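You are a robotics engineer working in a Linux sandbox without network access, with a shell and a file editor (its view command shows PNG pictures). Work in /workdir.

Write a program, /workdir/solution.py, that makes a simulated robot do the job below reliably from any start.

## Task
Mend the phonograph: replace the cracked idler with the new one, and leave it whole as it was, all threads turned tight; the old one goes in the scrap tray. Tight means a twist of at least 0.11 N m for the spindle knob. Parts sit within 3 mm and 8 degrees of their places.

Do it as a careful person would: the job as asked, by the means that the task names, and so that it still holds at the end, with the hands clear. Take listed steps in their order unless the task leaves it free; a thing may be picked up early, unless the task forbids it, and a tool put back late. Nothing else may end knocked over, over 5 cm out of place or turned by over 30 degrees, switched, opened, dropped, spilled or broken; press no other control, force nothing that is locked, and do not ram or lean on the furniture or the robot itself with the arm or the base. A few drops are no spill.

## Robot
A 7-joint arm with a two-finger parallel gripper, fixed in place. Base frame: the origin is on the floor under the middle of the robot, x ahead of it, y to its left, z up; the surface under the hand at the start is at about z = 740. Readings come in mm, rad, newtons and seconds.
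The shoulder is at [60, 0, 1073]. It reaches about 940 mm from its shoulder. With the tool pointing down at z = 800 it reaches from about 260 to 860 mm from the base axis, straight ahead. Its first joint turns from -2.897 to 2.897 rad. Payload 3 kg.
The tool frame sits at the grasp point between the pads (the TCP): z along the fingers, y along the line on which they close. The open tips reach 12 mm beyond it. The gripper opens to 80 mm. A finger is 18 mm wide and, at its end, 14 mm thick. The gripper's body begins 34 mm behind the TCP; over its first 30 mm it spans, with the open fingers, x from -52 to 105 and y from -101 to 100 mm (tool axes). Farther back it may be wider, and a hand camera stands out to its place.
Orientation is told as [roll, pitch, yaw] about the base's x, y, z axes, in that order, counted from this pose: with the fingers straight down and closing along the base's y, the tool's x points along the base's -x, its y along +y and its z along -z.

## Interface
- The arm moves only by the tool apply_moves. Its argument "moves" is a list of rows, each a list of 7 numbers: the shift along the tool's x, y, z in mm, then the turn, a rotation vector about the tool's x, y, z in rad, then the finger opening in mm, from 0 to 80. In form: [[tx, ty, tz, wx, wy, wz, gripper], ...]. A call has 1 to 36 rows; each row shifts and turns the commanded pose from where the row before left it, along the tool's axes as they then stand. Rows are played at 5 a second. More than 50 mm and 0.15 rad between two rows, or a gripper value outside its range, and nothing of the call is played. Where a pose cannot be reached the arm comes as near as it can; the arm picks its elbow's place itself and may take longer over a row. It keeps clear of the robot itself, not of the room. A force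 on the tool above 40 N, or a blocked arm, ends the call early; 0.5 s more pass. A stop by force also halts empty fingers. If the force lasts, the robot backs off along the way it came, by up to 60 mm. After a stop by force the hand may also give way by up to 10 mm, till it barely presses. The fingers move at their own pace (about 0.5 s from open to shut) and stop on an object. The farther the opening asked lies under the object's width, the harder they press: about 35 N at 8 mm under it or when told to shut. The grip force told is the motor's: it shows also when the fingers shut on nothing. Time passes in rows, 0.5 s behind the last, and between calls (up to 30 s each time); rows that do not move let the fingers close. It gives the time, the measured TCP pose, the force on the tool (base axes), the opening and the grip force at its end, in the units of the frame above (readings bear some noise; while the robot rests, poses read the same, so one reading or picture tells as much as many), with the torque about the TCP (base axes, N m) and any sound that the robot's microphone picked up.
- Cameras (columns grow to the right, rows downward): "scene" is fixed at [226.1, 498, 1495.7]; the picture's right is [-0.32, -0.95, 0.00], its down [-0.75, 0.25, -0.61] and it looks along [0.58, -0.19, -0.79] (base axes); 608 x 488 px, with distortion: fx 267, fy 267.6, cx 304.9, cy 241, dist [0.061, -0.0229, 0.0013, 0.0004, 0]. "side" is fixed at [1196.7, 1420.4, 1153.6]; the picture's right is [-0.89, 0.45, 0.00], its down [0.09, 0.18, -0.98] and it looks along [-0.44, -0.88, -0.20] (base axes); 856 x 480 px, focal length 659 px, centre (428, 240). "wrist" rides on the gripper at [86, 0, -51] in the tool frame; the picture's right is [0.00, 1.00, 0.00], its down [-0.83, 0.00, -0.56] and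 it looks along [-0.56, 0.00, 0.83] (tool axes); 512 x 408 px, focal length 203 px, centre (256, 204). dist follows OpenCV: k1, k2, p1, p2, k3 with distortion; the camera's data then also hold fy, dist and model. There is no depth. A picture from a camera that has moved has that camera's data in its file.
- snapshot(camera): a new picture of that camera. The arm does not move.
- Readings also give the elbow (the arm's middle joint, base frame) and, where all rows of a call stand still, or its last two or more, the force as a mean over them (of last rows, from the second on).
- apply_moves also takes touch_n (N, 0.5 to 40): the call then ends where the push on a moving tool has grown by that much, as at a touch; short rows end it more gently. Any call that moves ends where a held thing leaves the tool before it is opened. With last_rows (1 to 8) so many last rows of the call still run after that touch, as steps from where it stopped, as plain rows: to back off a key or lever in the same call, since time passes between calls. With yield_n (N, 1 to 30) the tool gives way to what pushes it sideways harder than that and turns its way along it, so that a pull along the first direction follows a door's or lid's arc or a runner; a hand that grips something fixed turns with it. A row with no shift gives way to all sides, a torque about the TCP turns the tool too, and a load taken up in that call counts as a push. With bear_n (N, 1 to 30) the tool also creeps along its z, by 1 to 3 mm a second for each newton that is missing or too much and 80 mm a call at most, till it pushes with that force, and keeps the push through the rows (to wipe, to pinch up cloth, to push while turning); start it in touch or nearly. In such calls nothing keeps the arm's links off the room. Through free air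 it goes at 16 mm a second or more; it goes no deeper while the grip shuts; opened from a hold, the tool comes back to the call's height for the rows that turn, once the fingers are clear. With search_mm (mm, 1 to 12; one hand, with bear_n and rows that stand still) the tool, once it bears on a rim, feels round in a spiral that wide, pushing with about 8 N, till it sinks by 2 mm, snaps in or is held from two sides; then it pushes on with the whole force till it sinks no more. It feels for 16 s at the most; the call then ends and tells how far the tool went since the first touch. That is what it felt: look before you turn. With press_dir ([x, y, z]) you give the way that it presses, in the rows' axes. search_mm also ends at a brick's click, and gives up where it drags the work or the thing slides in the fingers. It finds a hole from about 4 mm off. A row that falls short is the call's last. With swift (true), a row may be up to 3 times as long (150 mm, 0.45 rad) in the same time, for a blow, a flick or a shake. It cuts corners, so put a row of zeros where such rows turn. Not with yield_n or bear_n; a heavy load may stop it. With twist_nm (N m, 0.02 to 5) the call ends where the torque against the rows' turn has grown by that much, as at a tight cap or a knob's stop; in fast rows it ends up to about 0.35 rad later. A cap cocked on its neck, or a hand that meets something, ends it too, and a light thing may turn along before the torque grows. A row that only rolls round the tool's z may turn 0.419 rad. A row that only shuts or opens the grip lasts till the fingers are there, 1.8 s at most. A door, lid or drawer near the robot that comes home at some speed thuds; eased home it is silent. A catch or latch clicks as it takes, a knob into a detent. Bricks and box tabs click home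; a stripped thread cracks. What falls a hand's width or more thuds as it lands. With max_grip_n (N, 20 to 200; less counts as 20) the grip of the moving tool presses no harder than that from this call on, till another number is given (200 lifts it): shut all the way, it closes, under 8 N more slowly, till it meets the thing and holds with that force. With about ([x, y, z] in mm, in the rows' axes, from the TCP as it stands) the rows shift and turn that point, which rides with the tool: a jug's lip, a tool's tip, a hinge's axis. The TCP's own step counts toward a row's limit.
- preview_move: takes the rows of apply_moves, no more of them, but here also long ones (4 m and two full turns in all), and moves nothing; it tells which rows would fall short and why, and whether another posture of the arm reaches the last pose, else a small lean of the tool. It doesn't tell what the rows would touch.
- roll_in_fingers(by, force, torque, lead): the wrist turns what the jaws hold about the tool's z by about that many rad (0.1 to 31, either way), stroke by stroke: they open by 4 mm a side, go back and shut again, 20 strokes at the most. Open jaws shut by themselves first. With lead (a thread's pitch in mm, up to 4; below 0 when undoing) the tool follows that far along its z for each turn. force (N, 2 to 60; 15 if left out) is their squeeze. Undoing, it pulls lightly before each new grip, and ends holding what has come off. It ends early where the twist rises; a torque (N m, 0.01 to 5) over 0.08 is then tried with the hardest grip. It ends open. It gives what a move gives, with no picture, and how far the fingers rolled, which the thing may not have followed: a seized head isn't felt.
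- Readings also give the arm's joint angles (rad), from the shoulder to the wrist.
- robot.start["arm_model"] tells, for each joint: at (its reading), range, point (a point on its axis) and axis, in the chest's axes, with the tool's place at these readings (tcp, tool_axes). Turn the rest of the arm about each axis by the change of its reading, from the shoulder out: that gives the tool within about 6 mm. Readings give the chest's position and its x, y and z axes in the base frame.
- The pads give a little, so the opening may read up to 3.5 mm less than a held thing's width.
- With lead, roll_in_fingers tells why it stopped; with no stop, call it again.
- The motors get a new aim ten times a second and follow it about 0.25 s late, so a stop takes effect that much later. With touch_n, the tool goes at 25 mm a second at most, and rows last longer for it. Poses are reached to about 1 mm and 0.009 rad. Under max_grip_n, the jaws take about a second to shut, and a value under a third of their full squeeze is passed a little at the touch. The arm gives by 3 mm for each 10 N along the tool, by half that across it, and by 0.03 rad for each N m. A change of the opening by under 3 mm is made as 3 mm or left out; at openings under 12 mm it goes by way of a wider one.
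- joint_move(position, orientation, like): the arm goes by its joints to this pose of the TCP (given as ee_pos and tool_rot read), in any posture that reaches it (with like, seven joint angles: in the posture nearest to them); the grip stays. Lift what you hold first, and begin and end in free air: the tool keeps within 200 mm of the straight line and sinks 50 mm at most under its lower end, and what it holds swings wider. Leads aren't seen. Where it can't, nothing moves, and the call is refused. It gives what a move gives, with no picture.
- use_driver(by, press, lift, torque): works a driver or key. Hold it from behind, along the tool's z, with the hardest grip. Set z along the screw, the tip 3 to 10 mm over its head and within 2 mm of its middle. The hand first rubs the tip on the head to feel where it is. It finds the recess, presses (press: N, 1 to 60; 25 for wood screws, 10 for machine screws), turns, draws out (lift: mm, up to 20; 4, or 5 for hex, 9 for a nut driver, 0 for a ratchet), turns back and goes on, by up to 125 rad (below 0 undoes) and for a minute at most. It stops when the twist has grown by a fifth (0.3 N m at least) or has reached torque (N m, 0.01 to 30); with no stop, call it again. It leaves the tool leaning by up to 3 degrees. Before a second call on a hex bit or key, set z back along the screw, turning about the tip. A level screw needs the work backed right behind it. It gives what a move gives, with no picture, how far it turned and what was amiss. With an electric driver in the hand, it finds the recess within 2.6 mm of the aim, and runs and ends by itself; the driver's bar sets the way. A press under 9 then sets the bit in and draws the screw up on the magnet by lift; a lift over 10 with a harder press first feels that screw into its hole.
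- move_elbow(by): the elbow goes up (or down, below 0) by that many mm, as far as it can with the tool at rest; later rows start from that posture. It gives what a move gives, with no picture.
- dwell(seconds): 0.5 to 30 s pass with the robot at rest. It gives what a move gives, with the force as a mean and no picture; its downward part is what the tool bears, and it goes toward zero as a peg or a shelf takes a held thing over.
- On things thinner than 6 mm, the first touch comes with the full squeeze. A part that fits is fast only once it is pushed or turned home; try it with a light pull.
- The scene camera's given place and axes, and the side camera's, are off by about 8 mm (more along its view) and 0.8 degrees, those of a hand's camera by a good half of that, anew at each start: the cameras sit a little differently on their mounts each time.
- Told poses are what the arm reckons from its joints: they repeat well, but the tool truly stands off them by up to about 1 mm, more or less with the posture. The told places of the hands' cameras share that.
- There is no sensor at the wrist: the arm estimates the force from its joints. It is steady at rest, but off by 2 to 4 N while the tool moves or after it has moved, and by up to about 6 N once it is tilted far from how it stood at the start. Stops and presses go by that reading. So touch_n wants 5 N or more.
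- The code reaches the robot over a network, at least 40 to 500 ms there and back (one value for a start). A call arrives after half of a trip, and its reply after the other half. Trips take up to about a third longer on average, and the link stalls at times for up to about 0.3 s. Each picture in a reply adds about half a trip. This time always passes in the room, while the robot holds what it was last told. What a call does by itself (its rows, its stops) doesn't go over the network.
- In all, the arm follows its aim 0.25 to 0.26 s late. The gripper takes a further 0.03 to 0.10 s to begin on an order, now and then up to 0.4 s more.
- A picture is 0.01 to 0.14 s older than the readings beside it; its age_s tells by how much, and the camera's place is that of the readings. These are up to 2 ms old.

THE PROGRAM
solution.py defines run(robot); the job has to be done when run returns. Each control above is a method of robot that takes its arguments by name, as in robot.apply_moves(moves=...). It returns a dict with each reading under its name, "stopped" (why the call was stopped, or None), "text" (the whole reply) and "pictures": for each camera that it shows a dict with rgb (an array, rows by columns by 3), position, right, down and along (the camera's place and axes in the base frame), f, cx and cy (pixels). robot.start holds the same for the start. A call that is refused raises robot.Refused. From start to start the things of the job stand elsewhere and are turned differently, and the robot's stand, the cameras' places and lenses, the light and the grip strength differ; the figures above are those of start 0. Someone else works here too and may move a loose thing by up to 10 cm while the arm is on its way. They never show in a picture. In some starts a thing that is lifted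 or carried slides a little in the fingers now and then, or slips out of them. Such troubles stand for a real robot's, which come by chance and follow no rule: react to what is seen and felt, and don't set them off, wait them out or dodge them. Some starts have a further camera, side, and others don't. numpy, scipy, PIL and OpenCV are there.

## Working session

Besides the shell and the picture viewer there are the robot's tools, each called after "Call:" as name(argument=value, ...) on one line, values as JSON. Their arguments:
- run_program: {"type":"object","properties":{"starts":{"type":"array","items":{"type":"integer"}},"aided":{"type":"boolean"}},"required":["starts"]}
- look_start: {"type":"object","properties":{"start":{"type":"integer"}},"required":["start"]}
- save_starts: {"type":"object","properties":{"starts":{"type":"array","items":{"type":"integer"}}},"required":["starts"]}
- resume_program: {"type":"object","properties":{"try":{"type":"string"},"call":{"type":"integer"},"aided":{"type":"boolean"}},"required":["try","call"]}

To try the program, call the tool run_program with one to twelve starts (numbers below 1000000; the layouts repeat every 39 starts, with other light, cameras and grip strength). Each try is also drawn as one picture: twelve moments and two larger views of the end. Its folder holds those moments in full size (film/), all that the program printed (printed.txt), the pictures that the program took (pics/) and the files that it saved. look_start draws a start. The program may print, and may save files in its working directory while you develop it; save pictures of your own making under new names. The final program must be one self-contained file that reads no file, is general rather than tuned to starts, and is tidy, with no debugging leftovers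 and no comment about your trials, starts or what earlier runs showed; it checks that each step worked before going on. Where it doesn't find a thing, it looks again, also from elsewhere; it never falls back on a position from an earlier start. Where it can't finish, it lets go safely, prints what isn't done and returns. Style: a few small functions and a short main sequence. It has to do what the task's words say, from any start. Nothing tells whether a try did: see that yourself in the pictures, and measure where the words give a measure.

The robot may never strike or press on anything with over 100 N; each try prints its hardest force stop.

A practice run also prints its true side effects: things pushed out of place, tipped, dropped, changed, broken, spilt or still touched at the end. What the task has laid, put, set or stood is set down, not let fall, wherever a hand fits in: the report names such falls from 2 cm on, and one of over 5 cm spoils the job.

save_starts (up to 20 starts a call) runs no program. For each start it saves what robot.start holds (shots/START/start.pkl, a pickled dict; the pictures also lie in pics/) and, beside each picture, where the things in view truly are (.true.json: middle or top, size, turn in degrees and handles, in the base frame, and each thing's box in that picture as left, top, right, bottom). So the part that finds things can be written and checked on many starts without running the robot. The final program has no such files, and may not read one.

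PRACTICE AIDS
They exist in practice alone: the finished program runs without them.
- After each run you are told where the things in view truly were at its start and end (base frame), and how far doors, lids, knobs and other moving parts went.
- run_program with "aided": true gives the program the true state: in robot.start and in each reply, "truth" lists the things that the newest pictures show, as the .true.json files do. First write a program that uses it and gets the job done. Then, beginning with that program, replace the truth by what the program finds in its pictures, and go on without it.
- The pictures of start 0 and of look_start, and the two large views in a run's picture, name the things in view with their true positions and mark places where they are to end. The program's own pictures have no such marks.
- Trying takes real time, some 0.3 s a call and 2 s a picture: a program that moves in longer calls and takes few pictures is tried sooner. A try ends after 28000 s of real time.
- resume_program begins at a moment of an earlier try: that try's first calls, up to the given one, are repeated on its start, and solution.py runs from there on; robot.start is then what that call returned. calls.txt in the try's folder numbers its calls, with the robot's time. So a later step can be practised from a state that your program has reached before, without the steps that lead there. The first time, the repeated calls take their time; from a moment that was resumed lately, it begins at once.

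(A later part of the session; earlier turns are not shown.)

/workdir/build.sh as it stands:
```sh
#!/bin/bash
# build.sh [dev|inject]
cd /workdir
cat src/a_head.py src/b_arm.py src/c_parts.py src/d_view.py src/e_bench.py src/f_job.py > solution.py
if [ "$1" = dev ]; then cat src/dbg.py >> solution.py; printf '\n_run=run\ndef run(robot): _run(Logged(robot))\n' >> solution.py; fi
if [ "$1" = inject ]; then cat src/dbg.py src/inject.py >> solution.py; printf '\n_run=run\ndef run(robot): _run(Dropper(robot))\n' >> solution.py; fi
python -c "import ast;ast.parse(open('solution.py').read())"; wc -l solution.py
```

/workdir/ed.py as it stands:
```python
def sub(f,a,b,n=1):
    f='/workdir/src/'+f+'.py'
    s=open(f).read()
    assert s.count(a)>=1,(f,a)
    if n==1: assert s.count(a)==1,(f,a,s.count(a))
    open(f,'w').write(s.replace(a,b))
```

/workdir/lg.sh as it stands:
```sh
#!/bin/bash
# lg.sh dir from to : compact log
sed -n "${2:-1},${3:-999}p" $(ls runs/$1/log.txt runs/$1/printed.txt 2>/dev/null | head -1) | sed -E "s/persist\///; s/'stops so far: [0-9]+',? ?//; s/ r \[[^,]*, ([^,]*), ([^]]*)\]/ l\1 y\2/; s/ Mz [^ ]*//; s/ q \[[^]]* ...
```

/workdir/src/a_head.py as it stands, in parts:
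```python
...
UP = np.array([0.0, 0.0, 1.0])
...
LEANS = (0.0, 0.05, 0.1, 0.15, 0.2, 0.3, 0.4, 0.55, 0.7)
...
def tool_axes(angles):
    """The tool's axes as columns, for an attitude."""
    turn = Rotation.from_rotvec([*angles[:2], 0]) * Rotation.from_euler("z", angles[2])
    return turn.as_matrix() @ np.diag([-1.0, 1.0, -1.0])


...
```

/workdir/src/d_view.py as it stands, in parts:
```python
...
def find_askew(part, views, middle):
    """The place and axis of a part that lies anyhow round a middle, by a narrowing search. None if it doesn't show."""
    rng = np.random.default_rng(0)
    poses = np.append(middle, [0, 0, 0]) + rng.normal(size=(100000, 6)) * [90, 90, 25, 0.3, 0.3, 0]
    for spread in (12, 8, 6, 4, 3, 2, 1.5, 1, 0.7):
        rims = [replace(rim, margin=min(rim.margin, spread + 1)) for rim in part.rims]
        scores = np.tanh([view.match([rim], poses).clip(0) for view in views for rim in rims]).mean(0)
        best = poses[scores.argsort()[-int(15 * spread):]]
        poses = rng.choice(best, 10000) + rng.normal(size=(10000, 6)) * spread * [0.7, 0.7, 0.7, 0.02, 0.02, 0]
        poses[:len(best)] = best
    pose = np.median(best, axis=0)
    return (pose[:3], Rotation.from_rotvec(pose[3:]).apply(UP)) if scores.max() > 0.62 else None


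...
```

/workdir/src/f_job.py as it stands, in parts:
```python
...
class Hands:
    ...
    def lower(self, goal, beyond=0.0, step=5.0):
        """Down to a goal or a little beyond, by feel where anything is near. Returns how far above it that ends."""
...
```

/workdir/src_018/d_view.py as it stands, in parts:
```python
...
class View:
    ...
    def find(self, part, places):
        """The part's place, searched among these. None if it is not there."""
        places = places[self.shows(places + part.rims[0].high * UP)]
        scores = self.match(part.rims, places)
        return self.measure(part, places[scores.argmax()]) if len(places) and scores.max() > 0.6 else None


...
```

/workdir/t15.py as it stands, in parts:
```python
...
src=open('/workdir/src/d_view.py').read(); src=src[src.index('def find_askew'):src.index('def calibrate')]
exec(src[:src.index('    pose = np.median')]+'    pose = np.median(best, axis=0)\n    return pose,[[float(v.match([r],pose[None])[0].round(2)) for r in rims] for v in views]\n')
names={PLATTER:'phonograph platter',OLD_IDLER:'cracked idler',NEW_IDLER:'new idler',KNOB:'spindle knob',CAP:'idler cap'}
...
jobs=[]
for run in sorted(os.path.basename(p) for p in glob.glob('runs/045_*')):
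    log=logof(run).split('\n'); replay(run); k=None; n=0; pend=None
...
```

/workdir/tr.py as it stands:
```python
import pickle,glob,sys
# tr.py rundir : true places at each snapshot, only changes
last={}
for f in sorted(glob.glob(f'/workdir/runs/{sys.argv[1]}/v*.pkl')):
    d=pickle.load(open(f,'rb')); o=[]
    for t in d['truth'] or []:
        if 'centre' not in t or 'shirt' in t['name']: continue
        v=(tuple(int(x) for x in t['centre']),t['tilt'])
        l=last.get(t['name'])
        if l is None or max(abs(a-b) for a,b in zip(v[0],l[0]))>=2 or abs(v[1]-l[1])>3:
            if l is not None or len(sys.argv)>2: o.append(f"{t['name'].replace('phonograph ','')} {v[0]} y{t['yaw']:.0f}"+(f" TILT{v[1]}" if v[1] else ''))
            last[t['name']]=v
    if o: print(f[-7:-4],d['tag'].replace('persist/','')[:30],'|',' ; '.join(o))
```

```bash
cd /workdir && sed -i 's/scores.max() > 0.62/scores.max() > 0.6/' src/d_view.py; ./lg.sh 045_start120 166 176 230; echo; ./lg.sh 045_start120 204 230 230; echo; ./lg.sh 045_start123 182 196 230;  echo; ./lg.sh 045_start124 124 142 230; ./lg.sh 045_start124 172 180 230
```

```text
167 lower/feel/apply_moves t 371.9 p [767.1,380.5,775.9] e l0.303 y-1.496 F [-0.4,-0.5,1.1] w 52.6 0.0 el 1103 
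168 lower/feel/apply_moves t 373.7 p [767.0,382.1,765.1] e l0.303 y-1.496 F [-0.6,-0.6,0.5] w 52.6 0.1 el 1093 
169 grip/stay/apply_moves t 375.6 p [767.2,382.1,765.4] e l0.303 y-1.496 F [-0.55,-0.64,1.02] w 42.7 33.5 el 1093 
170 lift/pull/apply_moves t 377.0 p [767.2,382.0,782.0] e l0.303 y-1.496 F [0.6,-2.3,0.8] w 42.7 32.8 el 1107 
171 rise/move/apply_moves t 380.6 p [766.8,381.9,897.7] e l0.302 y-1.496 F [-0.3,-0.9,-0.7] w 42.7 33.0 el 1174 
172 pass_over/move/apply_moves t 385.9 p [765.9,237.5,899.1] e l0.082 y1.138 F [0.5,0.6,1.1] w 0.0 26.0 el 1238 ['heard: thud','the held thing left the tool; the commanded pose is now the measured one']
the new idler slipped out of the fingers; trying again
173 rise/move/apply_moves t 387.1 p [765.7,237.5,919.0] e l0.082 y1.134 F [0.1,-0.5,0.1] w 0.0 25.3 el 1246 
174 let_go/move/apply_moves t 388.7 p [765.8,237.1,919.5] e l-0.002 y1.14 F [-0.9,-0.9,0.7] w 0.0 25.9 el 1239 
175 pass_over/move/apply_moves t 391.3 p [728.9,140.4,918.7] e l-0.003 y0.202 F [0.0,-1.7,0.8] w 0.0 26.2 el 1294 
176 lookouts/look snapshot

205 seek/lookouts/look snapshot
206 pass_over/move/apply_moves t 451.4 p [769.9,172.7,918.4] e l-0.002 y-2.897 F [-1.0,0.7,-0.1] w 0.0 25.8 el 1246 
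207 travel/pass_over/raise_elbow {'by': 100} t 453.0 p [769.9,173.3,919.3] e [0.4,0.1,0.3] l-0.002 y-2.901 F [0.7,-0.7,1.0] w 0.0 25.4 el 1252 
208 seek/lookouts/look snapshot
209 pass_over/move/apply_moves t 463.4 p [769.6,171.7,872.3] e l0.047 y1.703 F [-0.3,-0.5,-0.1] w 52.6 0.1 el 1235 
210 travel/pass_over/raise_elbow {'by': 100} t 464.8 p [769.1,172.0,872.6] e [-0.3,0.3,0.3] l0.047 y1.707 F [-0.6,-0.8,-0.4] w 52.6 0.0 el 1235 
211 lower/feel/apply_moves t 467.0 p [769.7,172.1,850.8] e l0.047 y1.707 F [0.3,-1.3,0.4] w 52.6 0.0 el 1226 
212 lower/feel/apply_moves t 469.2 p [769.2,171.5,832.4] e l0.047 y1.707 F [-1.1,-0.9,-0.7] w 52.6 0.1 el 1217 
213 lower/feel/apply_moves t 471.0 p [769.9,171.6,820.6] e l0.047 y1.707 F [-1.2,-0.5,-0.5] w 52.6 0.1 el 1211 
214 grip/stay/apply_moves t 473.1 p [769.6,171.6,820.4] e l0.047 y1.707 F [-1.32,-0.49,-0.59] w 41.4 33.3 el 1211 
215 lift/pull/apply_moves t 474.6 p [769.4,171.6,836.1] e l0.047 y1.707 F [-0.6,-0.7,0.7] w 41.4 33.0 el 1219 
216 rise/move/apply_moves t 477.6 p [768.9,172.2,927.4] e l0.052 y1.705 F [-0.1,-1.2,-0.2] w 41.4 32.7 el 1256 
217 pass_over/move/apply_moves t 482.6 p [698.9,84.5,928.0] e l0.669 y-0.695 F [-0.7,0.0,0.3] w 41.4 33.0 el 1230 
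218 set_down/pass_over/raise_elbow {'by': 100} t 484.2 p [698.6,84.9,927.8] e [0.2,0.0,-0.1] l0.668 y-0.691 F [-2.6,0.3,-0.3] w 41.4 32.9 el 1235 
219 lower/feel/apply_moves t 491.0 p [698.3,85.3,805.8] e l0.668 y-0.691 F [-1.2,-1.0,1.2] w 41.4 32.9 el 1180 ['TOUCH']
220 grip/stay/apply_moves t 492.6 p [698.3,85.4,805.8] e l0.668 y-0.691 F [-1.1,-0.67,0.86] w 52.4 0.0 el 1179 
221 rise/move/apply_moves t 494.4 p [698.2,85.3,897.4] e l0.667 y-0.693 F [-2.0,0.2,-0.6] w 52.4 0.0 el 1224 
222 pass_over/move/apply_moves t 497.2 p [690.6,91.5,896.4] e l0.002 y0.208 F [0.7,-1.0,-0.2] w 52.4 0.1 el 1314 
223 lower/move/apply_moves t 498.5 p [690.9,90.4,871.2] e l0.0 y0.202 F [0.2,-0.1,0.8] w 52.4 0.1 el 1304 
224 lower/feel/apply_moves t 501.4 p [691.5,91.2,832.4] e l0.002 y0.204 F [-0.4,0.3,-0.2] w 52.4 0.0 el 1286 
225 approach/inspect/look snapshot
226 lower/feel/apply_moves t 504.1 p [690.8,91.1,814.8] e l0.0 y0.204 F [-0.9,-1.1,0.6] w 52.4 0.1 el 1277 
227 lower/feel/apply_moves t 506.0 p [690.6,91.1,802.1] e l0.002 y0.204 F [-1.5,-1.6,1.4] w 52.4 0.0 el 1271 
228 grip/stay/apply_moves t 508.1 p [690.5,91.1,802.1] e l0.002 y0.204 F [-1.62,-1.55,1.56] w 42.8 33.4 el 1271 
229 lift/pull/apply_moves t 509.5 p [690.7,91.5,818.1] e l0.002 y0.204 F [0.2,-1.2,-0.8] w 42.8 33.1 el 1279 
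230 rise/move/apply_moves t 511.9 p [690.8,91.2,871.6] e l0.002 y0.204 F [0.2,-0.9,-0.5] w 42.8 32.6 el 1303 
231 pass_over/move/apply_moves t 514.0 p [766.5,185.2,871.4] e l0.0 y0.211 F [-0.4,-0.5,-1.0] w 0.0 25.6 el 1235 ['the held thing left the tool; the commanded pose is now the measured one']

184 seek/lookouts/look snapshot
185 pass_over/move/apply_moves t 305.1 p [643.7,216.6,882.3] e l0.301 y1.679 F [-1.0,-0.4,0.3] w 52.4 0.0 el 1308 
186 travel/pass_over/raise_elbow {'by': 100} t 306.0 p [643.8,216.5,882.2] e [0.2,0.3,-0.2] l0.301 y1.679 F [-1.0,-0.4,0.2] w 52.4 0.0 el 1308 
187 lower/feel/apply_moves t 308.4 p [643.5,215.7,846.5] e l0.301 y1.679 F [-0.2,-0.9,0.3] w 52.4 0.1 el 1293 
188 lower/feel/apply_moves t 310.2 p [643.9,215.2,828.4] e l0.301 y1.679 F [0.4,0.3,-0.4] w 52.4 0.1 el 1285 
189 lower/feel/apply_moves t 311.6 p [643.5,215.7,816.3] e l0.301 y1.679 F [-0.9,-1.0,-0.1] w 52.4 0.1 el 1279 
190 grip/stay/apply_moves t 313.1 p [643.4,215.7,816.1] e l0.301 y1.679 F [-0.89,-0.91,-0.13] w 42.6 42.9 el 1279 
191 lift/pull/apply_moves t 314.1 p [643.7,216.1,832.6] e l0.301 y1.679 F [0.3,0.3,0.1] w 42.6 43.0 el 1286 
192 rise/move/apply_moves t 316.1 p [643.1,216.4,896.7] e l0.301 y1.681 F [0.6,0.7,-0.3] w 42.6 42.2 el 1314 
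193 pass_over/move/apply_moves t 317.7 p [562.7,233.3,897.6] e l0.0 y1.176 F [0.8,-0.5,-0.4] w 42.6 43.6 el 1355 
194 lower/move/apply_moves t 318.7 p [562.4,232.5,860.5] e l0.002 y1.178 F [-0.1,-0.6,-0.2] w 42.6 43.3 el 1342 
195 lower/feel/apply_moves t 320.2 p [563.1,232.2,842.8] e l0.002 y1.178 F [0.1,0.5,0.1] w 0.0 33.0 el 1333 ['the held thing left the tool; the commanded pose is now the measured one']
the new idler slipped out of the fingers; trying again
196 rise/move/apply_moves t 321.2 p [562.7,232.2,919.3] e l0.002 y1.178 F [0.6,-0.7,-0.7] w 0.0 33.6 el 1361 
197 let_go/move/apply_moves t 322.0 p [572.3,231.7,919.8] e l0.002 y1.178 F [-0.2,-0.1,0.6] w 0.0 33.2 el 1358 

125 seek/lookouts/look snapshot
126 pass_over/move/apply_moves t 209.0 p [666.7,249.6,886.8] e l0.405 y1.321 F [-3.6,2.1,1.7] w 52.4 0.1 el 1264 
127 travel/pass_over/raise_elbow {'by': 100} t 209.9 p [666.6,249.3,886.6] e [0.3,0.2,0.1] l0.407 y1.325 F [-3.5,1.5,2.2] w 52.4 0.1 el 1264 
128 lower/feel/apply_moves t 212.4 p [665.7,248.5,849.2] e l0.407 y1.325 F [-1.9,2.3,1.3] w 52.4 0.0 el 1248 
129 lower/feel/apply_moves t 214.0 p [666.3,249.3,831.9] e l0.407 y1.325 F [-1.9,1.5,1.7] w 52.4 0.1 el 1240 
130 lower/feel/apply_moves t 215.5 p [665.9,248.9,820.5] e l0.407 y1.325 F [-0.8,3.0,0.5] w 52.4 0.1 el 1234 
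131 grip/stay/apply_moves t 217.1 p [665.9,248.9,820.8] e l0.407 y1.325 F [-0.72,3.1,0.61] w 41.6 40.5 el 1234 
132 lift/pull/apply_moves t 218.2 p [665.8,248.4,836.2] e l0.407 y1.325 F [-1.4,3.8,-2.3] w 41.6 40.8 el 1243 
133 rise/move/apply_moves t 220.2 p [666.1,248.8,906.1] e l0.407 y1.325 F [-0.6,2.6,-0.7] w 41.6 40.3 el 1271 
134 pass_over/move/apply_moves t 221.6 p [575.9,260.2,906.6] e l-0.005 y1.223 F [0.2,3.7,-0.6] w 41.6 40.7 el 1349 
135 lower/move/apply_moves t 222.7 p [576.2,260.6,860.7] e l-0.004 y1.223 F [-0.1,1.3,1.0] w 41.6 40.6 el 1331 
136 lower/feel/apply_moves t 225.8 p [576.2,260.1,815.3] e l-0.004 y1.223 F [-4.8,0.1,6.6] w 41.6 40.5 el 1311 ['TOUCH']
137 lower/feel/apply_moves t 226.9 p [576.1,260.1,815.2] e l-0.004 y1.223 F [-2.4,2.0,-1.0] w 41.6 41.5 el 1311 ['TOUCH']
the cracked idler did not come to stand; trying again
138 rise/move/apply_moves t 228.7 p [575.9,259.5,871.5] e l-0.002 y1.224 F [-1.4,1.4,-1.2] w 41.6 41.1 el 1335 
139 pass_over/move/apply_moves t 230.8 p [586.3,139.6,871.5] e l0.007 y0.326 F [-0.7,4.0,0.0] w 41.6 41.0 el 1350 
140 lower/feel/apply_moves t 234.4 p [586.1,140.4,814.9] e l0.0 y0.328 F [0.8,2.7,0.4] w 41.6 40.7 el 1325 ['TOUCH']
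141 lower/feel/apply_moves t 235.4 p [586.1,140.4,814.7] e l0.0 y0.328 F [0.1,3.2,0.8] w 41.6 41.3 el 1325 ['TOUCH']
142 grip/stay/apply_moves t 236.4 p [586.1,140.4,814.6] e l0.0 y0.328 F [-0.1,3.08,0.83] w 52.6 0.0 el 1325 
172 lower/feel/apply_moves t 289.3 p [669.0,434.2,791.9] e l0.005 y-1.276 F [-0.7,1.5,1.9] w 52.1 0.1 el 1174 
173 approach/inspect/look snapshot
174 lower/feel/apply_moves t 291.2 p [667.1,433.7,774.6] e l0.005 y-1.276 F [-0.4,1.2,2.0] w 52.1 0.1 el 1166 
175 lower/feel/apply_moves t 292.6 p [667.6,434.6,763.5] e l0.005 y-1.276 F [-2.4,2.3,1.6] w 52.1 0.1 el 1157 
176 grip/stay/apply_moves t 294.1 p [667.6,434.6,763.6] e l0.005 y-1.276 F [-2.32,2.28,1.51] w 41.9 41.4 el 1157 
177 lift/pull/apply_moves t 295.4 p [667.4,434.7,779.3] e l0.005 y-1.276 F [-0.9,1.5,-1.1] w 31.8 0.1 el 1168 
178 rise/move/apply_moves t 295.9 p [667.7,434.7,780.8] e l0.005 y-1.276 F [-0.4,1.3,-1.2] w 0.0 32.0 el 1168 ['the held thing left the tool; the commanded pose is now the measured one']
the new idler slipped out of the fingers; trying again
179 rise/move/apply_moves t 297.4 p [667.2,434.6,919.1] e l0.005 y-1.276 F [-1.4,2.7,-1.4] w 0.0 31.4 el 1235 
```

```bash
cd /workdir && python - <<'E'
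from ed import sub
sub('f_job',"self.lean = max(0.0, np.arcsin(upright @ tool_axes(self.arm.angles)[:, 0]))","self.lean = max(BACK_LEAN, np.arcsin(upright @ tool_axes(self.arm.angles)[:, 0]))")
sub('f_job',"arm.held, max(lean, arm.lean)))","arm.held, max(abs(lean), arm.lean)))")
sub('a_head',"TABLE_TOP = 740.0 ","BACK_LEAN = -0.25           # any farther back, the camera comes too low\nTABLE_TOP = 740.0 ")
E
./build.sh inject; awk 'length>120' src/[a-f]_*.py
```

```text
1037 solution.py
```

Call:
run_program(starts=[121,122,125,126,127,128,129,130], aided=true)

```text
start 121: the program ran to its end; ended at 554 s after 348 calls; force stops 0; side effects: none; picture: runs/046_start121/film.png
truly, at the start (base frame, mm): phonograph case middle [704.0, 187.0, 797.0], turned 83.0 degrees; new idler middle [717.0, 385.0, 753.0], turned 90.0 degrees; phonograph platter middle [694.0, 148.0, 814.0], turned 83.0 degrees; spindle knob middle [694.0, 148.0, 844.0], turned 83.0 degrees; scrap tray top [647.0, 505.0, 753.0], turned 90.0 degrees; phonograph leaflet middle [422.0, 175.0, 873.0], turned 90.0 degrees; project board middle [687.0, 175.0, 744.0], turned 90.0 degrees
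truly, at the end (base frame, mm): phonograph case middle [703.0, 187.0, 797.0], turned 83.0 degrees; new idler middle [741.0, 184.0, 797.0], turned 11.0 degrees; phonograph platter middle [693.0, 149.0, 814.0], turned -5.0 degrees; spindle knob middle [693.0, 148.0, 844.0], turned -36.0 degrees; cracked idler middle [647.0, 505.0, 757.0], turned -145.0 degrees; scrap tray top [647.0, 505.0, 753.0], turned 90.0 degrees; project board middle [687.0, 175.0, 744.0], turned 90.0 degrees; phonograph leaflet middle [422.0, 175.0, 873.0], turned 90.0 degrees; scrap tray middle [647.0, 505.0, 761.0], turned 90.0 degrees
DROP cracked idler 13 [750.8, 189.1, 904.6] {'centre': [753.0, 191.0, 806.0], 'yaw': 88.0, 'tilt': 36, 'foot_top_z': [784.0, 827.0]}
the cracked idler slipped out of the fingers; trying again
DROP new idler 10 [730.8, 184.2, 861.7] {'centre': [728.0, 181.0, 807.0], 'yaw': 174.0, 'tilt': 43, 'foot_top_z': [782.0, 832.0]}
the new idler slipped out of the fingers; trying again
DROP platter 6 [691.6, 154.1, 930.1] {'centre': [686.0, 174.0, 834.0], 'yaw': 85.0, 'tilt': 16, 'foot_top_z': [781.0, 887.0]}
the platter slipped out of the fingers; trying again
The phonograph is mended.

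start 122: the program ran to its end; ended at 606 s after 342 calls; force stops 0; side effects: none; picture: runs/046_start122/film.png
truly, at the start (base frame, mm): phonograph case middle [622.0, 240.0, 797.0], turned 84.0 degrees; new idler middle [667.0, 435.0, 753.0], turned 90.0 degrees; phonograph platter middle [613.0, 200.0, 814.0], turned 84.0 degrees; spindle knob middle [613.0, 200.0, 844.0], turned 84.0 degrees; scrap tray top [597.0, 555.0, 753.0], turned 90.0 degrees; phonograph leaflet middle [372.0, 225.0, 873.0], turned 90.0 degrees
truly, at the end (base frame, mm): phonograph case middle [620.0, 239.0, 797.0], turned 84.0 degrees; new idler middle [656.0, 237.0, 797.0], turned -35.0 degrees; phonograph platter middle [610.0, 200.0, 814.0], turned 119.0 degrees; spindle knob middle [611.0, 200.0, 844.0], turned -33.0 degrees; cracked idler middle [597.0, 554.0, 757.0], turned -59.0 degrees; scrap tray top [597.0, 555.0, 753.0], turned 90.0 degrees; project board middle [637.0, 225.0, 744.0], turned 90.0 degrees; phonograph leaflet middle [372.0, 225.0, 873.0], turned 90.0 degrees; scrap tray middle [597.0, 555.0, 761.0], turned 90.0 degrees
DROP cracked idler 10 [647.7, 231.9, 904.4] {'centre': [642.0, 182.0, 793.0], 'yaw': -122.0, 'tilt': 180, 'foot_top_z': [789.0, 798.0]}
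the cracked idler slipped out of the fingers; trying again
DROP new idler 9 [649.5, 230.1, 861.7] {'centre': [649.0, 228.0, 806.0], 'yaw': 155.0, 'tilt': 39, 'foot_top_z': [785.0, 826.0]}
the new idler slipped out of the fingers; trying again
DROP platter 5 [605.6, 201.3, 929.6] {'centre': [590.0, 193.0, 835.0], 'yaw': 112.0, 'tilt': 17, 'foot_top_z': [786.0, 884.0]}
the platter slipped out of the fingers; trying again
The phonograph is mended.

start 125: the program ran to its end; ended at 560 s after 333 calls; force stops 0; side effects: none; picture: runs/046_start125/film.png
truly, at the start (base frame, mm): phonograph case middle [635.0, 285.0, 797.0], turned 99.0 degrees; new idler middle [667.0, 485.0, 753.0], turned 90.0 degrees; phonograph platter middle [636.0, 245.0, 814.0], turned 99.0 degrees; spindle knob middle [636.0, 245.0, 844.0], turned 99.0 degrees; scrap tray top [597.0, 605.0, 753.0], turned 90.0 degrees; phonograph leaflet middle [372.0, 275.0, 873.0], turned 90.0 degrees; project board middle [637.0, 275.0, 744.0], turned 90.0 degrees
truly, at the end (base frame, mm): phonograph case middle [633.0, 285.0, 797.0], turned 98.0 degrees; new idler middle [669.0, 293.0, 797.0], turned -161.0 degrees; phonograph platter middle [634.0, 245.0, 814.0], turned 94.0 degrees; spindle knob middle [634.0, 245.0, 844.0], turned -20.0 degrees; cracked idler middle [599.0, 607.0, 757.0], turned 8.0 degrees; scrap tray top [597.0, 605.0, 753.0], turned 90.0 degrees; project board middle [637.0, 275.0, 744.0], turned 90.0 degrees; phonograph leaflet middle [372.0, 275.0, 873.0], turned 90.0 degrees; scrap tray middle [597.0, 605.0, 761.0], turned 90.0 degrees
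DROP cracked idler 9 [662.2, 288.9, 918.0] {'centre': [659.0, 257.0, 796.0], 'yaw': -147.0, 'tilt': 173, 'foot_top_z': [788.0, 803.0]}
the cracked idler slipped out of the fingers; trying again
DROP new idler 6 [684.0, 291.9, 864.2] {'centre': [672.0, 299.0, 809.0], 'yaw': -144.0, 'tilt': 52, 'foot_top_z': [783.0, 836.0]}
the new idler slipped out of the fingers; trying again
DROP platter 3 [636.6, 242.1, 930.0] {'centre': [635.0, 244.0, 814.0], 'yaw': 94.0, 'tilt': 0, 'foot_top_z': [793.0, 836.0]}
the platter slipped out of the fingers; trying again
The phonograph is mended.

start 126: the program ran to its end; ended at 614 s after 355 calls; force stops 1, the hardest at 40 N; side effects: none; picture: runs/046_start126/film.png
truly, at the start (base frame, mm): phonograph case middle [622.0, 291.0, 797.0], turned 84.0 degrees; new idler middle [667.0, 485.0, 753.0], turned 90.0 degrees; phonograph platter middle [613.0, 252.0, 814.0], turned 84.0 degrees; spindle knob middle [613.0, 252.0, 844.0], turned 84.0 degrees; scrap tray top [597.0, 605.0, 753.0], turned 90.0 degrees; phonograph leaflet middle [372.0, 275.0, 873.0], turned 90.0 degrees
truly, at the end (base frame, mm): phonograph case middle [621.0, 291.0, 797.0], turned 84.0 degrees; new idler middle [658.0, 290.0, 797.0], turned -120.0 degrees; phonograph platter middle [612.0, 253.0, 814.0], turned -11.0 degrees; spindle knob middle [612.0, 252.0, 844.0], turned -37.0 degrees; cracked idler middle [597.0, 607.0, 757.0], turned 82.0 degrees; scrap tray top [597.0, 605.0, 753.0], turned 90.0 degrees; project board middle [637.0, 275.0, 744.0], turned 90.0 degrees; phonograph leaflet middle [372.0, 275.0, 873.0], turned 90.0 degrees; scrap tray middle [597.0, 605.0, 761.0], turned 90.0 degrees
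DROP cracked idler 13 [645.5, 291.3, 917.4] {'centre': [641.0, 289.0, 806.0], 'yaw': 96.0, 'tilt': 39, 'foot_top_z': [783.0, 829.0]}
the cracked idler slipped out of the fingers; trying again
DROP new idler 12 [662.9, 279.3, 861.8] {'centre': [664.0, 277.0, 806.0], 'yaw': 167.0, 'tilt': 38, 'foot_top_z': [783.0, 828.0]}
the new idler slipped out of the fingers; trying again
DROP platter 13 [607.0, 264.4, 931.0] {'centre': [603.0, 272.0, 835.0], 'yaw': 84.0, 'tilt': 17, 'foot_top_z': [779.0, 891.0]}
the platter slipped out of the fingers; trying again
The phonograph is mended.

start 127: the program ran to its end; ended at 629 s after 365 calls; force stops 0; side effects: none; picture: runs/046_start127/film.png
truly, at the start (base frame, mm): phonograph case middle [709.0, 199.0, 797.0], turned 89.0 degrees; new idler middle [767.0, 385.0, 753.0], turned 90.0 degrees; phonograph platter middle [704.0, 159.0, 814.0], turned 89.0 degrees; spindle knob middle [704.0, 159.0, 844.0], turned 89.0 degrees; scrap tray top [697.0, 505.0, 753.0], turned 90.0 degrees; phonograph leaflet middle [472.0, 175.0, 873.0], turned 90.0 degrees
truly, at the end (base frame, mm): phonograph case middle [709.0, 199.0, 797.0], turned 89.0 degrees; new idler middle [746.0, 200.0, 797.0], turned 44.0 degrees; phonograph platter middle [704.0, 159.0, 814.0], turned 158.0 degrees; spindle knob middle [704.0, 159.0, 844.0], turned -30.0 degrees; cracked idler middle [697.0, 505.0, 757.0], turned 172.0 degrees; scrap tray top [697.0, 505.0, 753.0], turned 90.0 degrees; project board middle [737.0, 175.0, 744.0], turned 90.0 degrees; phonograph leaflet middle [472.0, 175.0, 873.0], turned 90.0 degrees; scrap tray middle [697.0, 505.0, 761.0], turned 90.0 degrees
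DROP cracked idler 13 [740.9, 186.5, 921.7] {'centre': [741.0, 185.0, 805.0], 'yaw': 93.0, 'tilt': 35, 'foot_top_z': [786.0, 824.0]}
the cracked idler slipped out of the fingers; trying again
DROP new idler 10 [749.7, 191.2, 862.5] {'centre': [746.0, 188.0, 806.0], 'yaw': -174.0, 'tilt': 39, 'foot_top_z': [788.0, 824.0]}
the new idler slipped out of the fingers; trying again
DROP platter 10 [709.1, 150.7, 930.5] {'centre': [721.0, 144.0, 835.0], 'yaw': 97.0, 'tilt': 17, 'foot_top_z': [778.0, 891.0]}
the platter slipped out of the fingers; trying again
The phonograph is mended.

start 128: the program ran to its end; ended at 543 s after 226 calls; force stops 0; side effects: none; picture: runs/046_start128/film.png
truly, at the start (base frame, mm): phonograph case middle [737.0, 75.0, 797.0], turned 90.0 degrees; new idler middle [767.0, 285.0, 753.0], turned 90.0 degrees; phonograph platter middle [732.0, 35.0, 814.0], turned 90.0 degrees; spindle knob middle [732.0, 35.0, 844.0], turned 90.0 degrees; scrap tray top [697.0, 405.0, 753.0], turned 90.0 degrees; phonograph leaflet middle [472.0, 75.0, 873.0], turned 90.0 degrees
truly, at the end (base frame, mm): phonograph case middle [737.0, 75.0, 797.0], turned 90.0 degrees; new idler middle [767.0, 285.0, 753.0], turned 90.0 degrees; phonograph platter middle [762.0, -254.0, 770.0], turned 91.0 degrees; idler cap middle [787.0, -5.0, 794.0], turned 89.0 degrees; spindle knob middle [732.0, -135.0, 757.0], turned 14.0 degrees; cracked idler middle [775.0, 69.0, 811.0], turned 85.0 degrees; scrap tray top [697.0, 405.0, 753.0], turned 90.0 degrees; scrap tray middle [697.0, 405.0, 761.0], turned 90.0 degrees; project board middle [737.0, 75.0, 744.0], turned 90.0 degrees; phonograph leaflet middle [472.0, 75.0, 873.0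], turned 90.0 degrees
DROP cracked idler 3 [771.7, 74.7, 905.8] {'centre': [769.0, 72.0, 809.0], 'yaw': 103.0, 'tilt': 54, 'foot_top_z': [781.0, 837.0]}
the cracked idler slipped out of the fingers; trying again
the fingers did not close on the cracked idler; trying again
the cracked idler is not to be seen; trying again
the cracked idler is not to be seen; trying again
the cracked idler is not to be seen; giving up
Not done: put the cracked idler in the scrap tray; fit the new idler; press the cap home; put the platter back; screw the knob on tight.

start 129: the program ran to its end; ended at 582 s after 302 calls; force stops 0; side effects: none; picture: runs/046_start129/film.png
truly, at the start (base frame, mm): phonograph case middle [610.0, 174.0, 797.0], turned 88.0 degrees; new idler middle [667.0, 385.0, 753.0], turned 90.0 degrees; phonograph platter middle [603.0, 134.0, 814.0], turned 88.0 degrees; spindle knob middle [603.0, 134.0, 844.0], turned 88.0 degrees; scrap tray top [597.0, 505.0, 753.0], turned 90.0 degrees; phonograph leaflet middle [372.0, 175.0, 873.0], turned 90.0 degrees; project board middle [637.0, 175.0, 744.0], turned 90.0 degrees
truly, at the end (base frame, mm): phonograph case middle [609.0, 174.0, 797.0], turned 88.0 degrees; new idler middle [646.0, 175.0, 797.0], turned 123.0 degrees; phonograph platter middle [527.0, 143.0, 818.0], turned 93.0 degrees; idler cap middle [646.0, 175.0, 808.0], turned 89.0 degrees; spindle knob middle [601.0, -38.0, 757.0], turned -2.0 degrees; cracked idler middle [596.0, 505.0, 757.0], turned -177.0 degrees; scrap tray top [597.0, 505.0, 753.0], turned 90.0 degrees; project board middle [637.0, 175.0, 744.0], turned 90.0 degrees; phonograph leaflet middle [369.0, 175.0, 873.0], turned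 90.0 degrees; scrap tray middle [597.0, 505.0, 761.0], turned 90.0 degrees
DROP cracked idler 11 [649.2, 184.8, 905.0] {'centre': [650.0, 187.0, 806.0], 'yaw': 93.0, 'tilt': 39, 'foot_top_z': [785.0, 826.0]}
the cracked idler slipped out of the fingers; trying again
DROP new idler 6 [647.8, 181.1, 862.2] {'centre': [647.0, 184.0, 808.0], 'yaw': 177.0, 'tilt': 47, 'foot_top_z': [788.0, 828.0]}
the new idler slipped out of the fingers; trying again
DROP platter 13 [591.9, 139.1, 929.8] {'centre': [528.0, 150.0, 819.0], 'yaw': 90.0, 'tilt': 17, 'foot_top_z': [771.0, 866.0]}
the platter slipped out of the fingers; trying again
the fingers did not get round the platter; trying again
the fingers did not get round the platter; trying again
the fingers did not close on the platter; trying again
the fingers did not get round the platter; giving up
Not done: put the platter back; screw the knob on tight.

start 130: the program ran to its end; ended at 687 s after 376 calls; force stops 0; side effects: none; picture: runs/046_start130/film.png
truly, at the start (base frame, mm): phonograph case middle [739.0, 130.0, 797.0], turned 89.0 degrees; new idler middle [767.0, 335.0, 753.0], turned 90.0 degrees; phonograph platter middle [733.0, 90.0, 814.0], turned 89.0 degrees; spindle knob middle [733.0, 90.0, 844.0], turned 89.0 degrees; scrap tray top [697.0, 455.0, 753.0], turned 90.0 degrees; phonograph leaflet middle [472.0, 125.0, 873.0], turned 90.0 degrees
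truly, at the end (base frame, mm): phonograph case middle [738.0, 131.0, 797.0], turned 88.0 degrees; new idler middle [775.0, 132.0, 797.0], turned -133.0 degrees; phonograph platter middle [732.0, 91.0, 814.0], turned 141.0 degrees; spindle knob middle [732.0, 91.0, 844.0], turned -33.0 degrees; cracked idler middle [696.0, 454.0, 757.0], turned 34.0 degrees; scrap tray top [697.0, 455.0, 753.0], turned 90.0 degrees; project board middle [737.0, 125.0, 744.0], turned 90.0 degrees; phonograph leaflet middle [472.0, 125.0, 873.0], turned 90.0 degrees; scrap tray middle [697.0, 455.0, 761.0], turned 90.0 degrees
DROP cracked idler 13 [787.6, 131.1, 906.2] {'centre': [790.0, 130.0, 806.0], 'yaw': 88.0, 'tilt': 36, 'foot_top_z': [788.0, 823.0]}
the cracked idler slipped out of the fingers; trying again
DROP new idler 4 [772.9, 133.2, 863.0] {'centre': [774.0, 135.0, 809.0], 'yaw': -174.0, 'tilt': 52, 'foot_top_z': [783.0, 835.0]}
the new idler slipped out of the fingers; trying again
DROP platter 4 [730.5, 88.3, 931.0] {'centre': [720.0, 89.0, 859.0], 'yaw': 78.0, 'tilt': 38, 'foot_top_z': [771.0, 947.0]}
the platter slipped out of the fingers; trying again
the knob has to be taken with the hand upright; trying again
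The phonograph is mended.
```

```bash
cd /workdir && grep -n "stops so far: 1" runs/046_start126/log.txt | head -1 | cut -c1-20; n=$(grep -n -E "force on the tool (went|was|exce|rose|above)|limit|40 N" runs/046_start126/log.txt | head -1 | cut -d: -f1); echo n=$n; ./lg.sh 046_start126 $((n-4)) $((n+3)) 260; echo; n=$(grep -n "did not close" runs/046_start128/log.txt | head -1 | cut -d: -f1); ./lg.sh 046_start128 $((n-7)) $((n+2)) 200; python tr.py 046_start128 | tail -4;  echo; n=$(grep -n "did not get round" runs/046_start129/log.txt | head -1 | cut -d: -f1); ./lg.sh 046_start129 $((n-7)) $((n+40)) 170 | grep -v -E "lookouts|raise_elbow"; python tr.py 046_start129 | tail -4; n=$(grep -n "upright" runs/046_start130/log.txt | head -1 | cut -d: -f1); ./lg.sh 046_start130 $((n-7)) $((n+2)) 200; python tr.py 046_start130 | tail -6
```

```text
105:105 put_aside/pa
n=105
101 grip/stay/apply_moves t 187.2 p [659.6,289.3,816.2] e l-0.002 y0.428 F [0.01,-0.54,1.37] w 14.1 27.5 el 1262 
102 lift/pull/apply_moves t 188.3 p [659.4,290.0,832.0] e l0.0 y0.428 F [0.0,0.8,-0.4] w 14.1 27.4 el 1269 ['heard: pop']
103 rise/move/apply_moves t 189.8 p [659.6,289.8,872.1] e l-0.002 y0.428 F [-0.3,0.0,-0.7] w 14.1 28.1 el 1288 
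104 pass_over/move/apply_moves t 191.3 p [662.2,205.9,872.2] e l0.0 y0.23 F [-1.1,-0.1,-0.6] w 14.1 27.8 el 1306 
105 lower/feel/apply_moves t 195.2 p [662.8,206.3,803.0] e l0.0 y0.23 F [0.9,-0.8,-0.1] w 14.1 27.9 el 1273 ['stops so far: 1,the hardest at 40 N','the force on the tool passed its limit at 40 N (the readings are from after the stop); the commanded pose is now
106 grip/stay/apply_moves t 196.2 p [662.7,206.2,802.9] e l0.002 y0.23 F [0.51,-0.75,0.22] w 24.0 0.1 el 1273 ['stops so far: 1,the hardest at 40 N']
107 rise/move/apply_moves t 197.4 p [662.5,206.5,870.3] e l0.002 y0.23 F [-0.2,-0.2,-0.6] w 24.0 0.0 el 1305 ['stops so far: 1,the hardest at 40 N']
108 pass_over/move/apply_moves t 198.4 p [659.9,289.1,871.1] e l0.001 y0.124 F [0.1,-1.8,0.5] w 52.2 0.1 el 1286 ['stops so far: 1,the hardest at 40 N']

133 seek/lookouts/look snapshot
134 pass_over/move/apply_moves t 268.8 p [776.0,71.6,869.7] e l-0.005 y0.049 F [0.6,0.9,-0.3] w 52.1 0.0 el 1242 
135 travel/pass_over/raise_elbow {'by': 100} t 269.9 p [776.0,71.8,870.0] e [0.1,-0.1,-0.8] l-0.005 y0.054 F [0.8,0.6,-0.4] w 52.1 0.1 el 1242 
136 lower/feel/apply_moves t 272.3 p [775.9,72.5,837.3] e l-0.005 y0.054 F [1.4,1.4,-1.5] w 52.1 0.1 el 1227 
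137 lower/feel/apply_moves t 274.2 p [774.4,72.4,819.9] e l-0.005 y0.054 F [-1.6,2.2,0.1] w 52.1 0.1 el 1219 
138 lower/feel/apply_moves t 275.8 p [773.9,72.7,807.2] e l-0.005 y0.054 F [-1.0,1.9,-0.8] w 52.1 0.1 el 1213 
139 grip/stay/apply_moves t 281.7 p [776.1,69.7,808.7] e l-0.003 y0.051 F [4.77,-3.66,-1.45] w 21.1 23.5 el 1212 
the fingers did not close on the cracked idler; trying again
140 grip/stay/apply_moves t 283.3 p [776.2,69.6,808.8] e l-0.003 y0.052 F [0.04,1.44,-1.55] w 30.8 0.1 el 1212 
141 rise/move/apply_moves t 284.9 p [774.0,73.6,920.4] e l-0.005 y0.051 F [0.4,1.2,-0.8] w 30.8 0.1 el 1263 
090 put_aside/take/approach/inspec | platter (762, -254, 770) y91
102 scrap/take/approach/inspect/lo | idler cap (787, -5, 794) y89
118 lookouts/look | cracked idler (769, 72, 809) y103 TILT54
144 lookouts/look | cracked idler (775, 69, 811) y85 TILT71

253 pass_over/move/apply_moves t 472.7 p [537.5,149.6,899.5] e l0.705 y0.033 F [0.9,-1.6,3.6] w 47.3 0.1 el 1309 
255 lower/feel/apply_moves t 475.9 p [537.6,149.8,878.6] e l0.705 y0.04 F [1.0,-3.0,3.7] w 47.3 0.0 el 1302 
256 lower/feel/apply_moves t 477.8 p [538.6,149.8,860.9] e l0.705 y0.04 F [0.6,-1.7,4.3] w 47.3 0.1 el 1293 
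257 lower/feel/apply_moves t 479.6 p [537.3,150.2,851.6] e l0.703 y0.038 F [0.7,-2.2,4.0] w 47.3 0.0 el 1291 ['TOUCH']
the fingers did not get round the platter; trying again
258 rise/move/apply_moves t 480.9 p [536.8,149.8,919.6] e l0.702 y0.038 F [0.7,-0.8,2.4] w 47.3 0.0 el 1318 
259 let_go/move/apply_moves t 482.9 p [586.5,150.5,919.6] e l0.003 y0.038 F [-0.9,-1.4,0.2] w 47.3 0.1 el 1363 
260 pass_over/move/apply_moves t 484.2 p [603.0,133.1,920.2] e l-0.003 y0.241 F [0.0,-2.8,0.6] w 47.3 0.0 el 1360 
262 pass_over/move/apply_moves t 485.8 p [587.0,149.2,919.5] e l-0.003 y0.274 F [1.6,-2.1,-0.2] w 47.3 0.0 el 1365 
264 pass_over/move/apply_moves t 492.2 p [587.2,149.5,919.2] e l0.004 y-2.862 F [1.1,-2.5,1.0] w 47.3 0.1 el 1363 
267 pass_over/move/apply_moves t 505.5 p [536.6,145.9,899.9] e l0.698 y-0.267 F [0.6,-2.0,3.3] w 47.3 0.1 el 1319 
269 lower/feel/apply_moves t 508.7 p [537.0,145.8,878.6] e l0.698 y-0.262 F [0.4,-2.3,3.2] w 47.3 0.1 el 1310 
270 lower/feel/apply_moves t 510.6 p [537.1,145.8,860.8] e l0.698 y-0.262 F [-0.2,-2.6,2.4] w 47.3 0.2 el 1304 
271 lower/feel/apply_moves t 512.6 p [537.1,146.1,851.4] e l0.696 y-0.26 F [0.5,-2.0,4.8] w 47.3 0.1 el 1300 ['TOUCH']
the fingers did not get round the platter; trying again
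272 rise/move/apply_moves t 513.8 p [536.5,145.9,919.6] e l0.696 y-0.262 F [1.7,-2.9,1.7] w 47.3 0.1 el 1325 
273 let_go/move/apply_moves t 515.9 p [587.4,146.4,918.9] e l0.003 y-0.267 F [0.2,-2.6,0.6] w 47.3 0.1 el 1364 
274 pass_over/move/apply_moves t 517.5 p [603.4,133.1,918.8] e l0.0 y0.248 F [0.2,-2.7,0.4] w 47.3 0.0 el 1360 
276 pass_over/move/apply_moves t 519.2 p [586.9,149.1,918.6] e l0.0 y0.276 F [0.7,-2.8,0.6] w 47.3 0.0 el 1364 
278 pass_over/move/apply_moves t 525.5 p [587.7,149.4,919.3] e l0.0 y-2.866 F [0.9,-1.7,0.7] w 47.3 0.1 el 1364 
281 pass_over/move/apply_moves t 537.8 p [536.9,153.7,899.6] e l0.698 y0.337 F [0.9,-1.1,1.9] w 47.3 0.0 el 1307 
283 lower/feel/apply_moves t 541.0 p [537.0,153.8,878.4] e l0.7 y0.34 F [-0.2,-2.1,3.1] w 47.3 0.1 el 1300 
284 lower/feel/apply_moves t 542.8 p [536.6,154.1,860.2] e l0.698 y0.34 F [-0.4,-2.8,3.8] w 47.3 0.0 el 1292 
285 lower/feel/apply_moves t 544.8 p [536.6,153.2,850.8] e l0.695 y0.34 F [-1.7,-2.7,5.1] w 47.3 0.0 el 1289 ['TOUCH']
286 grip/stay/apply_moves t 546.5 p [541.4,153.2,856.3] e l0.693 y0.342 F [5.53,-3.12,13.62] w 0.0 20.1 el 1289 
the fingers did not close on the platter; trying again
287 rise/move/apply_moves t 547.7 p [536.3,153.0,920.0] e l0.698 y0.344 F [1.2,-2.4,2.6] w 0.0 19.7 el 1315 
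288 let_go/move/apply_moves t 549.7 p [587.3,153.0,918.7] e l0.0 y0.342 F [0.5,-3.0,1.3] w 0.0 19.6 el 1362 
289 pass_over/move/apply_moves t 550.8 p [603.3,132.9,919.4] e l0.0 y0.237 F [0.8,-2.5,-0.1] w 0.0 19.7 el 1359 
291 pass_over/move/apply_moves t 552.5 p [586.7,148.4,918.7] e l-0.002 y0.274 F [0.8,-1.7,1.4] w 0.0 19.3 el 1364 
293 pass_over/move/apply_moves t 558.9 p [587.4,148.9,918.9] e l-0.003 y-2.862 F [1.4,-1.4,0.8] w 0.0 19.6 el 1364 
210 put_on/confirm/inspect/look | new idler (646, 175, 797) y123
226 press_on/confirm/inspect/look | idler cap (646, 175, 808) y89
247 lookouts/look | platter (528, 150, 819) y90 TILT17 ; leaflet (370, 175, 873) y90
290 lookouts/look | platter (527, 144, 818) y93 TILT17
294 pass_over/move/apply_moves t 530.1 p [645.8,-90.8,818.9] e l0.096 y0.834 F [1.9,-0.6,-1.0] w 37.4 0.0 el 1300 
295 lower/feel/apply_moves t 532.0 p [646.2,-90.1,796.7] e l0.1 y0.834 F [0.4,-0.8,-0.4] w 37.4 0.1 el 1289 
296 approach/inspect/look snapshot
297 lower/feel/apply_moves t 534.1 p [646.6,-91.4,779.6] e l0.1 y0.834 F [1.4,-0.4,-1.3] w 37.4 0.1 el 1279 
298 lower/feel/apply_moves t 535.7 p [645.3,-90.8,767.1] e l0.1 y0.834 F [1.2,-0.1,-1.4] w 37.4 0.0 el 1273 
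299 grip/stay/apply_moves t 536.8 p [645.4,-90.8,767.3] e l0.1 y0.834 F [1.3,-0.03,-1.12] w 26.6 24.4 el 1273 
300 lift/pull/apply_moves t 537.9 p [644.9,-91.0,783.8] e l0.1 y0.834 F [1.1,0.3,-2.7] w 26.6 25.2 el 1283 
the knob has to be taken with the hand upright; trying again
301 rise/move/apply_moves t 539.7 p [645.3,-90.5,825.8] e l0.1 y0.834 F [1.3,-0.2,-1.5] w 26.6 24.4 el 1304 
302 pass_over/move/apply_moves t 541.2 p [732.6,-78.3,825.9] e l0.1 y0.834 F [0.8,-1.3,0.1] w 26.6 24.8 el 1251 
252 lookouts/look | platter (720, 89, 859) y78 TILT38
276 put_on/take/approach/inspect/l | platter (787, -190, 770) y141
288 put_on/confirm/inspect/look | platter (733, 91, 814) y142
292 screw_on/take/approach/inspect | spindle knob (645, -92, 757) y8
308 lookouts/look | spindle knob (732, -79, 757) y8
329 screw_on/confirm/inspect/look | spindle knob (733, 90, 850) y-146
```

```bash
cd /workdir && python - <<'E'
from ed import sub
sub('e_bench',"0.2 * (self.near_edge - rearmost), 60 * abs(skew)]","0.2 * (self.near_edge - rearmost), 60 * abs(skew), 80 * (slant - LEANS[-1])]")
sub('f_job',"""        if not -6 < self.lower(tcp, beyond=9) < 12:
""","""        self.lower(tcp + 8 * UP)
        if not -6 < self.lower(tcp, beyond=9, step=2.5) < 12:
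""")
E
sed -e "s/runs\/045_\*/runs\/046_start128/" -e "s/if n<3/if n<5/" t15.py > t17.py; python t17.py; sed -e "s/^exec(src\[/src=src.replace('0.3, 0.3','0.45, 0.45'); exec(src[/" t17.py > t18.py; python t18.py; ./lg.sh 046_start128 114 134 120 | grep snap
```

```text
cracked idler tart128 120 err 1.8 off 3 tilt 54 53 [[1.29, 0.66], [0.76, 0.23]]
cracked idler tart128 130 err 1.7 off 7 tilt 54 53 [[1.34, 0.73], [0.81, 0.18]]
cracked idler tart128 150 err 211.3 off 4 tilt 71 29 [[1.76, 0.05], [1.77, 0.06]]
cracked idler tart128 156 err 155.7 off 38 tilt 71 50 [[3.75, 0.02], [3.5, 0.02]]
cracked idler tart128 162 err 185.6 off 257 tilt 71 41 [[0.66, 0.05], [0.51, 0.12]]
cracked idler tart128 120 err 1.8 off 3 tilt 54 53 [[1.28, 0.67], [0.79, 0.23]]
cracked idler tart128 130 err 1.8 off 7 tilt 54 53 [[1.34, 0.71], [0.81, 0.18]]
cracked idler tart128 150 err 153.3 off 4 tilt 71 20 [[3.84, 0.01], [3.0, 0.01]]
cracked idler tart128 156 err 155.0 off 38 tilt 71 47 [[4.43, 0.01], [3.59, 0.03]]
cracked idler tart128 162 err 182.6 off 257 tilt 71 146 [[0.65, 0.05], [0.5, 0.21]]
118 lookouts/look snapshot
120 seek/lookouts/look snapshot
123 seek/lookouts/look snapshot
127 approach/inspect/look snapshot
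130 seek/lookouts/look snapshot
133 seek/lookouts/look snapshot
```

```bash
cd /workdir && sed -i 's/scores.max() > 0.6 else None$/scores.max() > 0.56 else None/' src/d_view.py; grep -n "scores.max" src/d_view.py; ./build.sh; awk 'length>120' solution.py; cp -r src src_047; cp solution.py solution_047.bak; python -m pyflakes solution.py 2>&1 | head; grep -n -i -E "truth|pickle|open\(|start [0-9]" solution.py; md5sum solution.py
```

```text
94:        return places[scores.argmax()] if scores.max(initial=0) > 0.6 else None
112:    return (pose[:3], Rotation.from_rotvec(pose[3:]).apply(UP)) if scores.max() > 0.56 else None
987 solution.py
python3.13: No module named pyflakes
2d5d928923dfffcab8d4ba79b8fd13c7  solution.py
```

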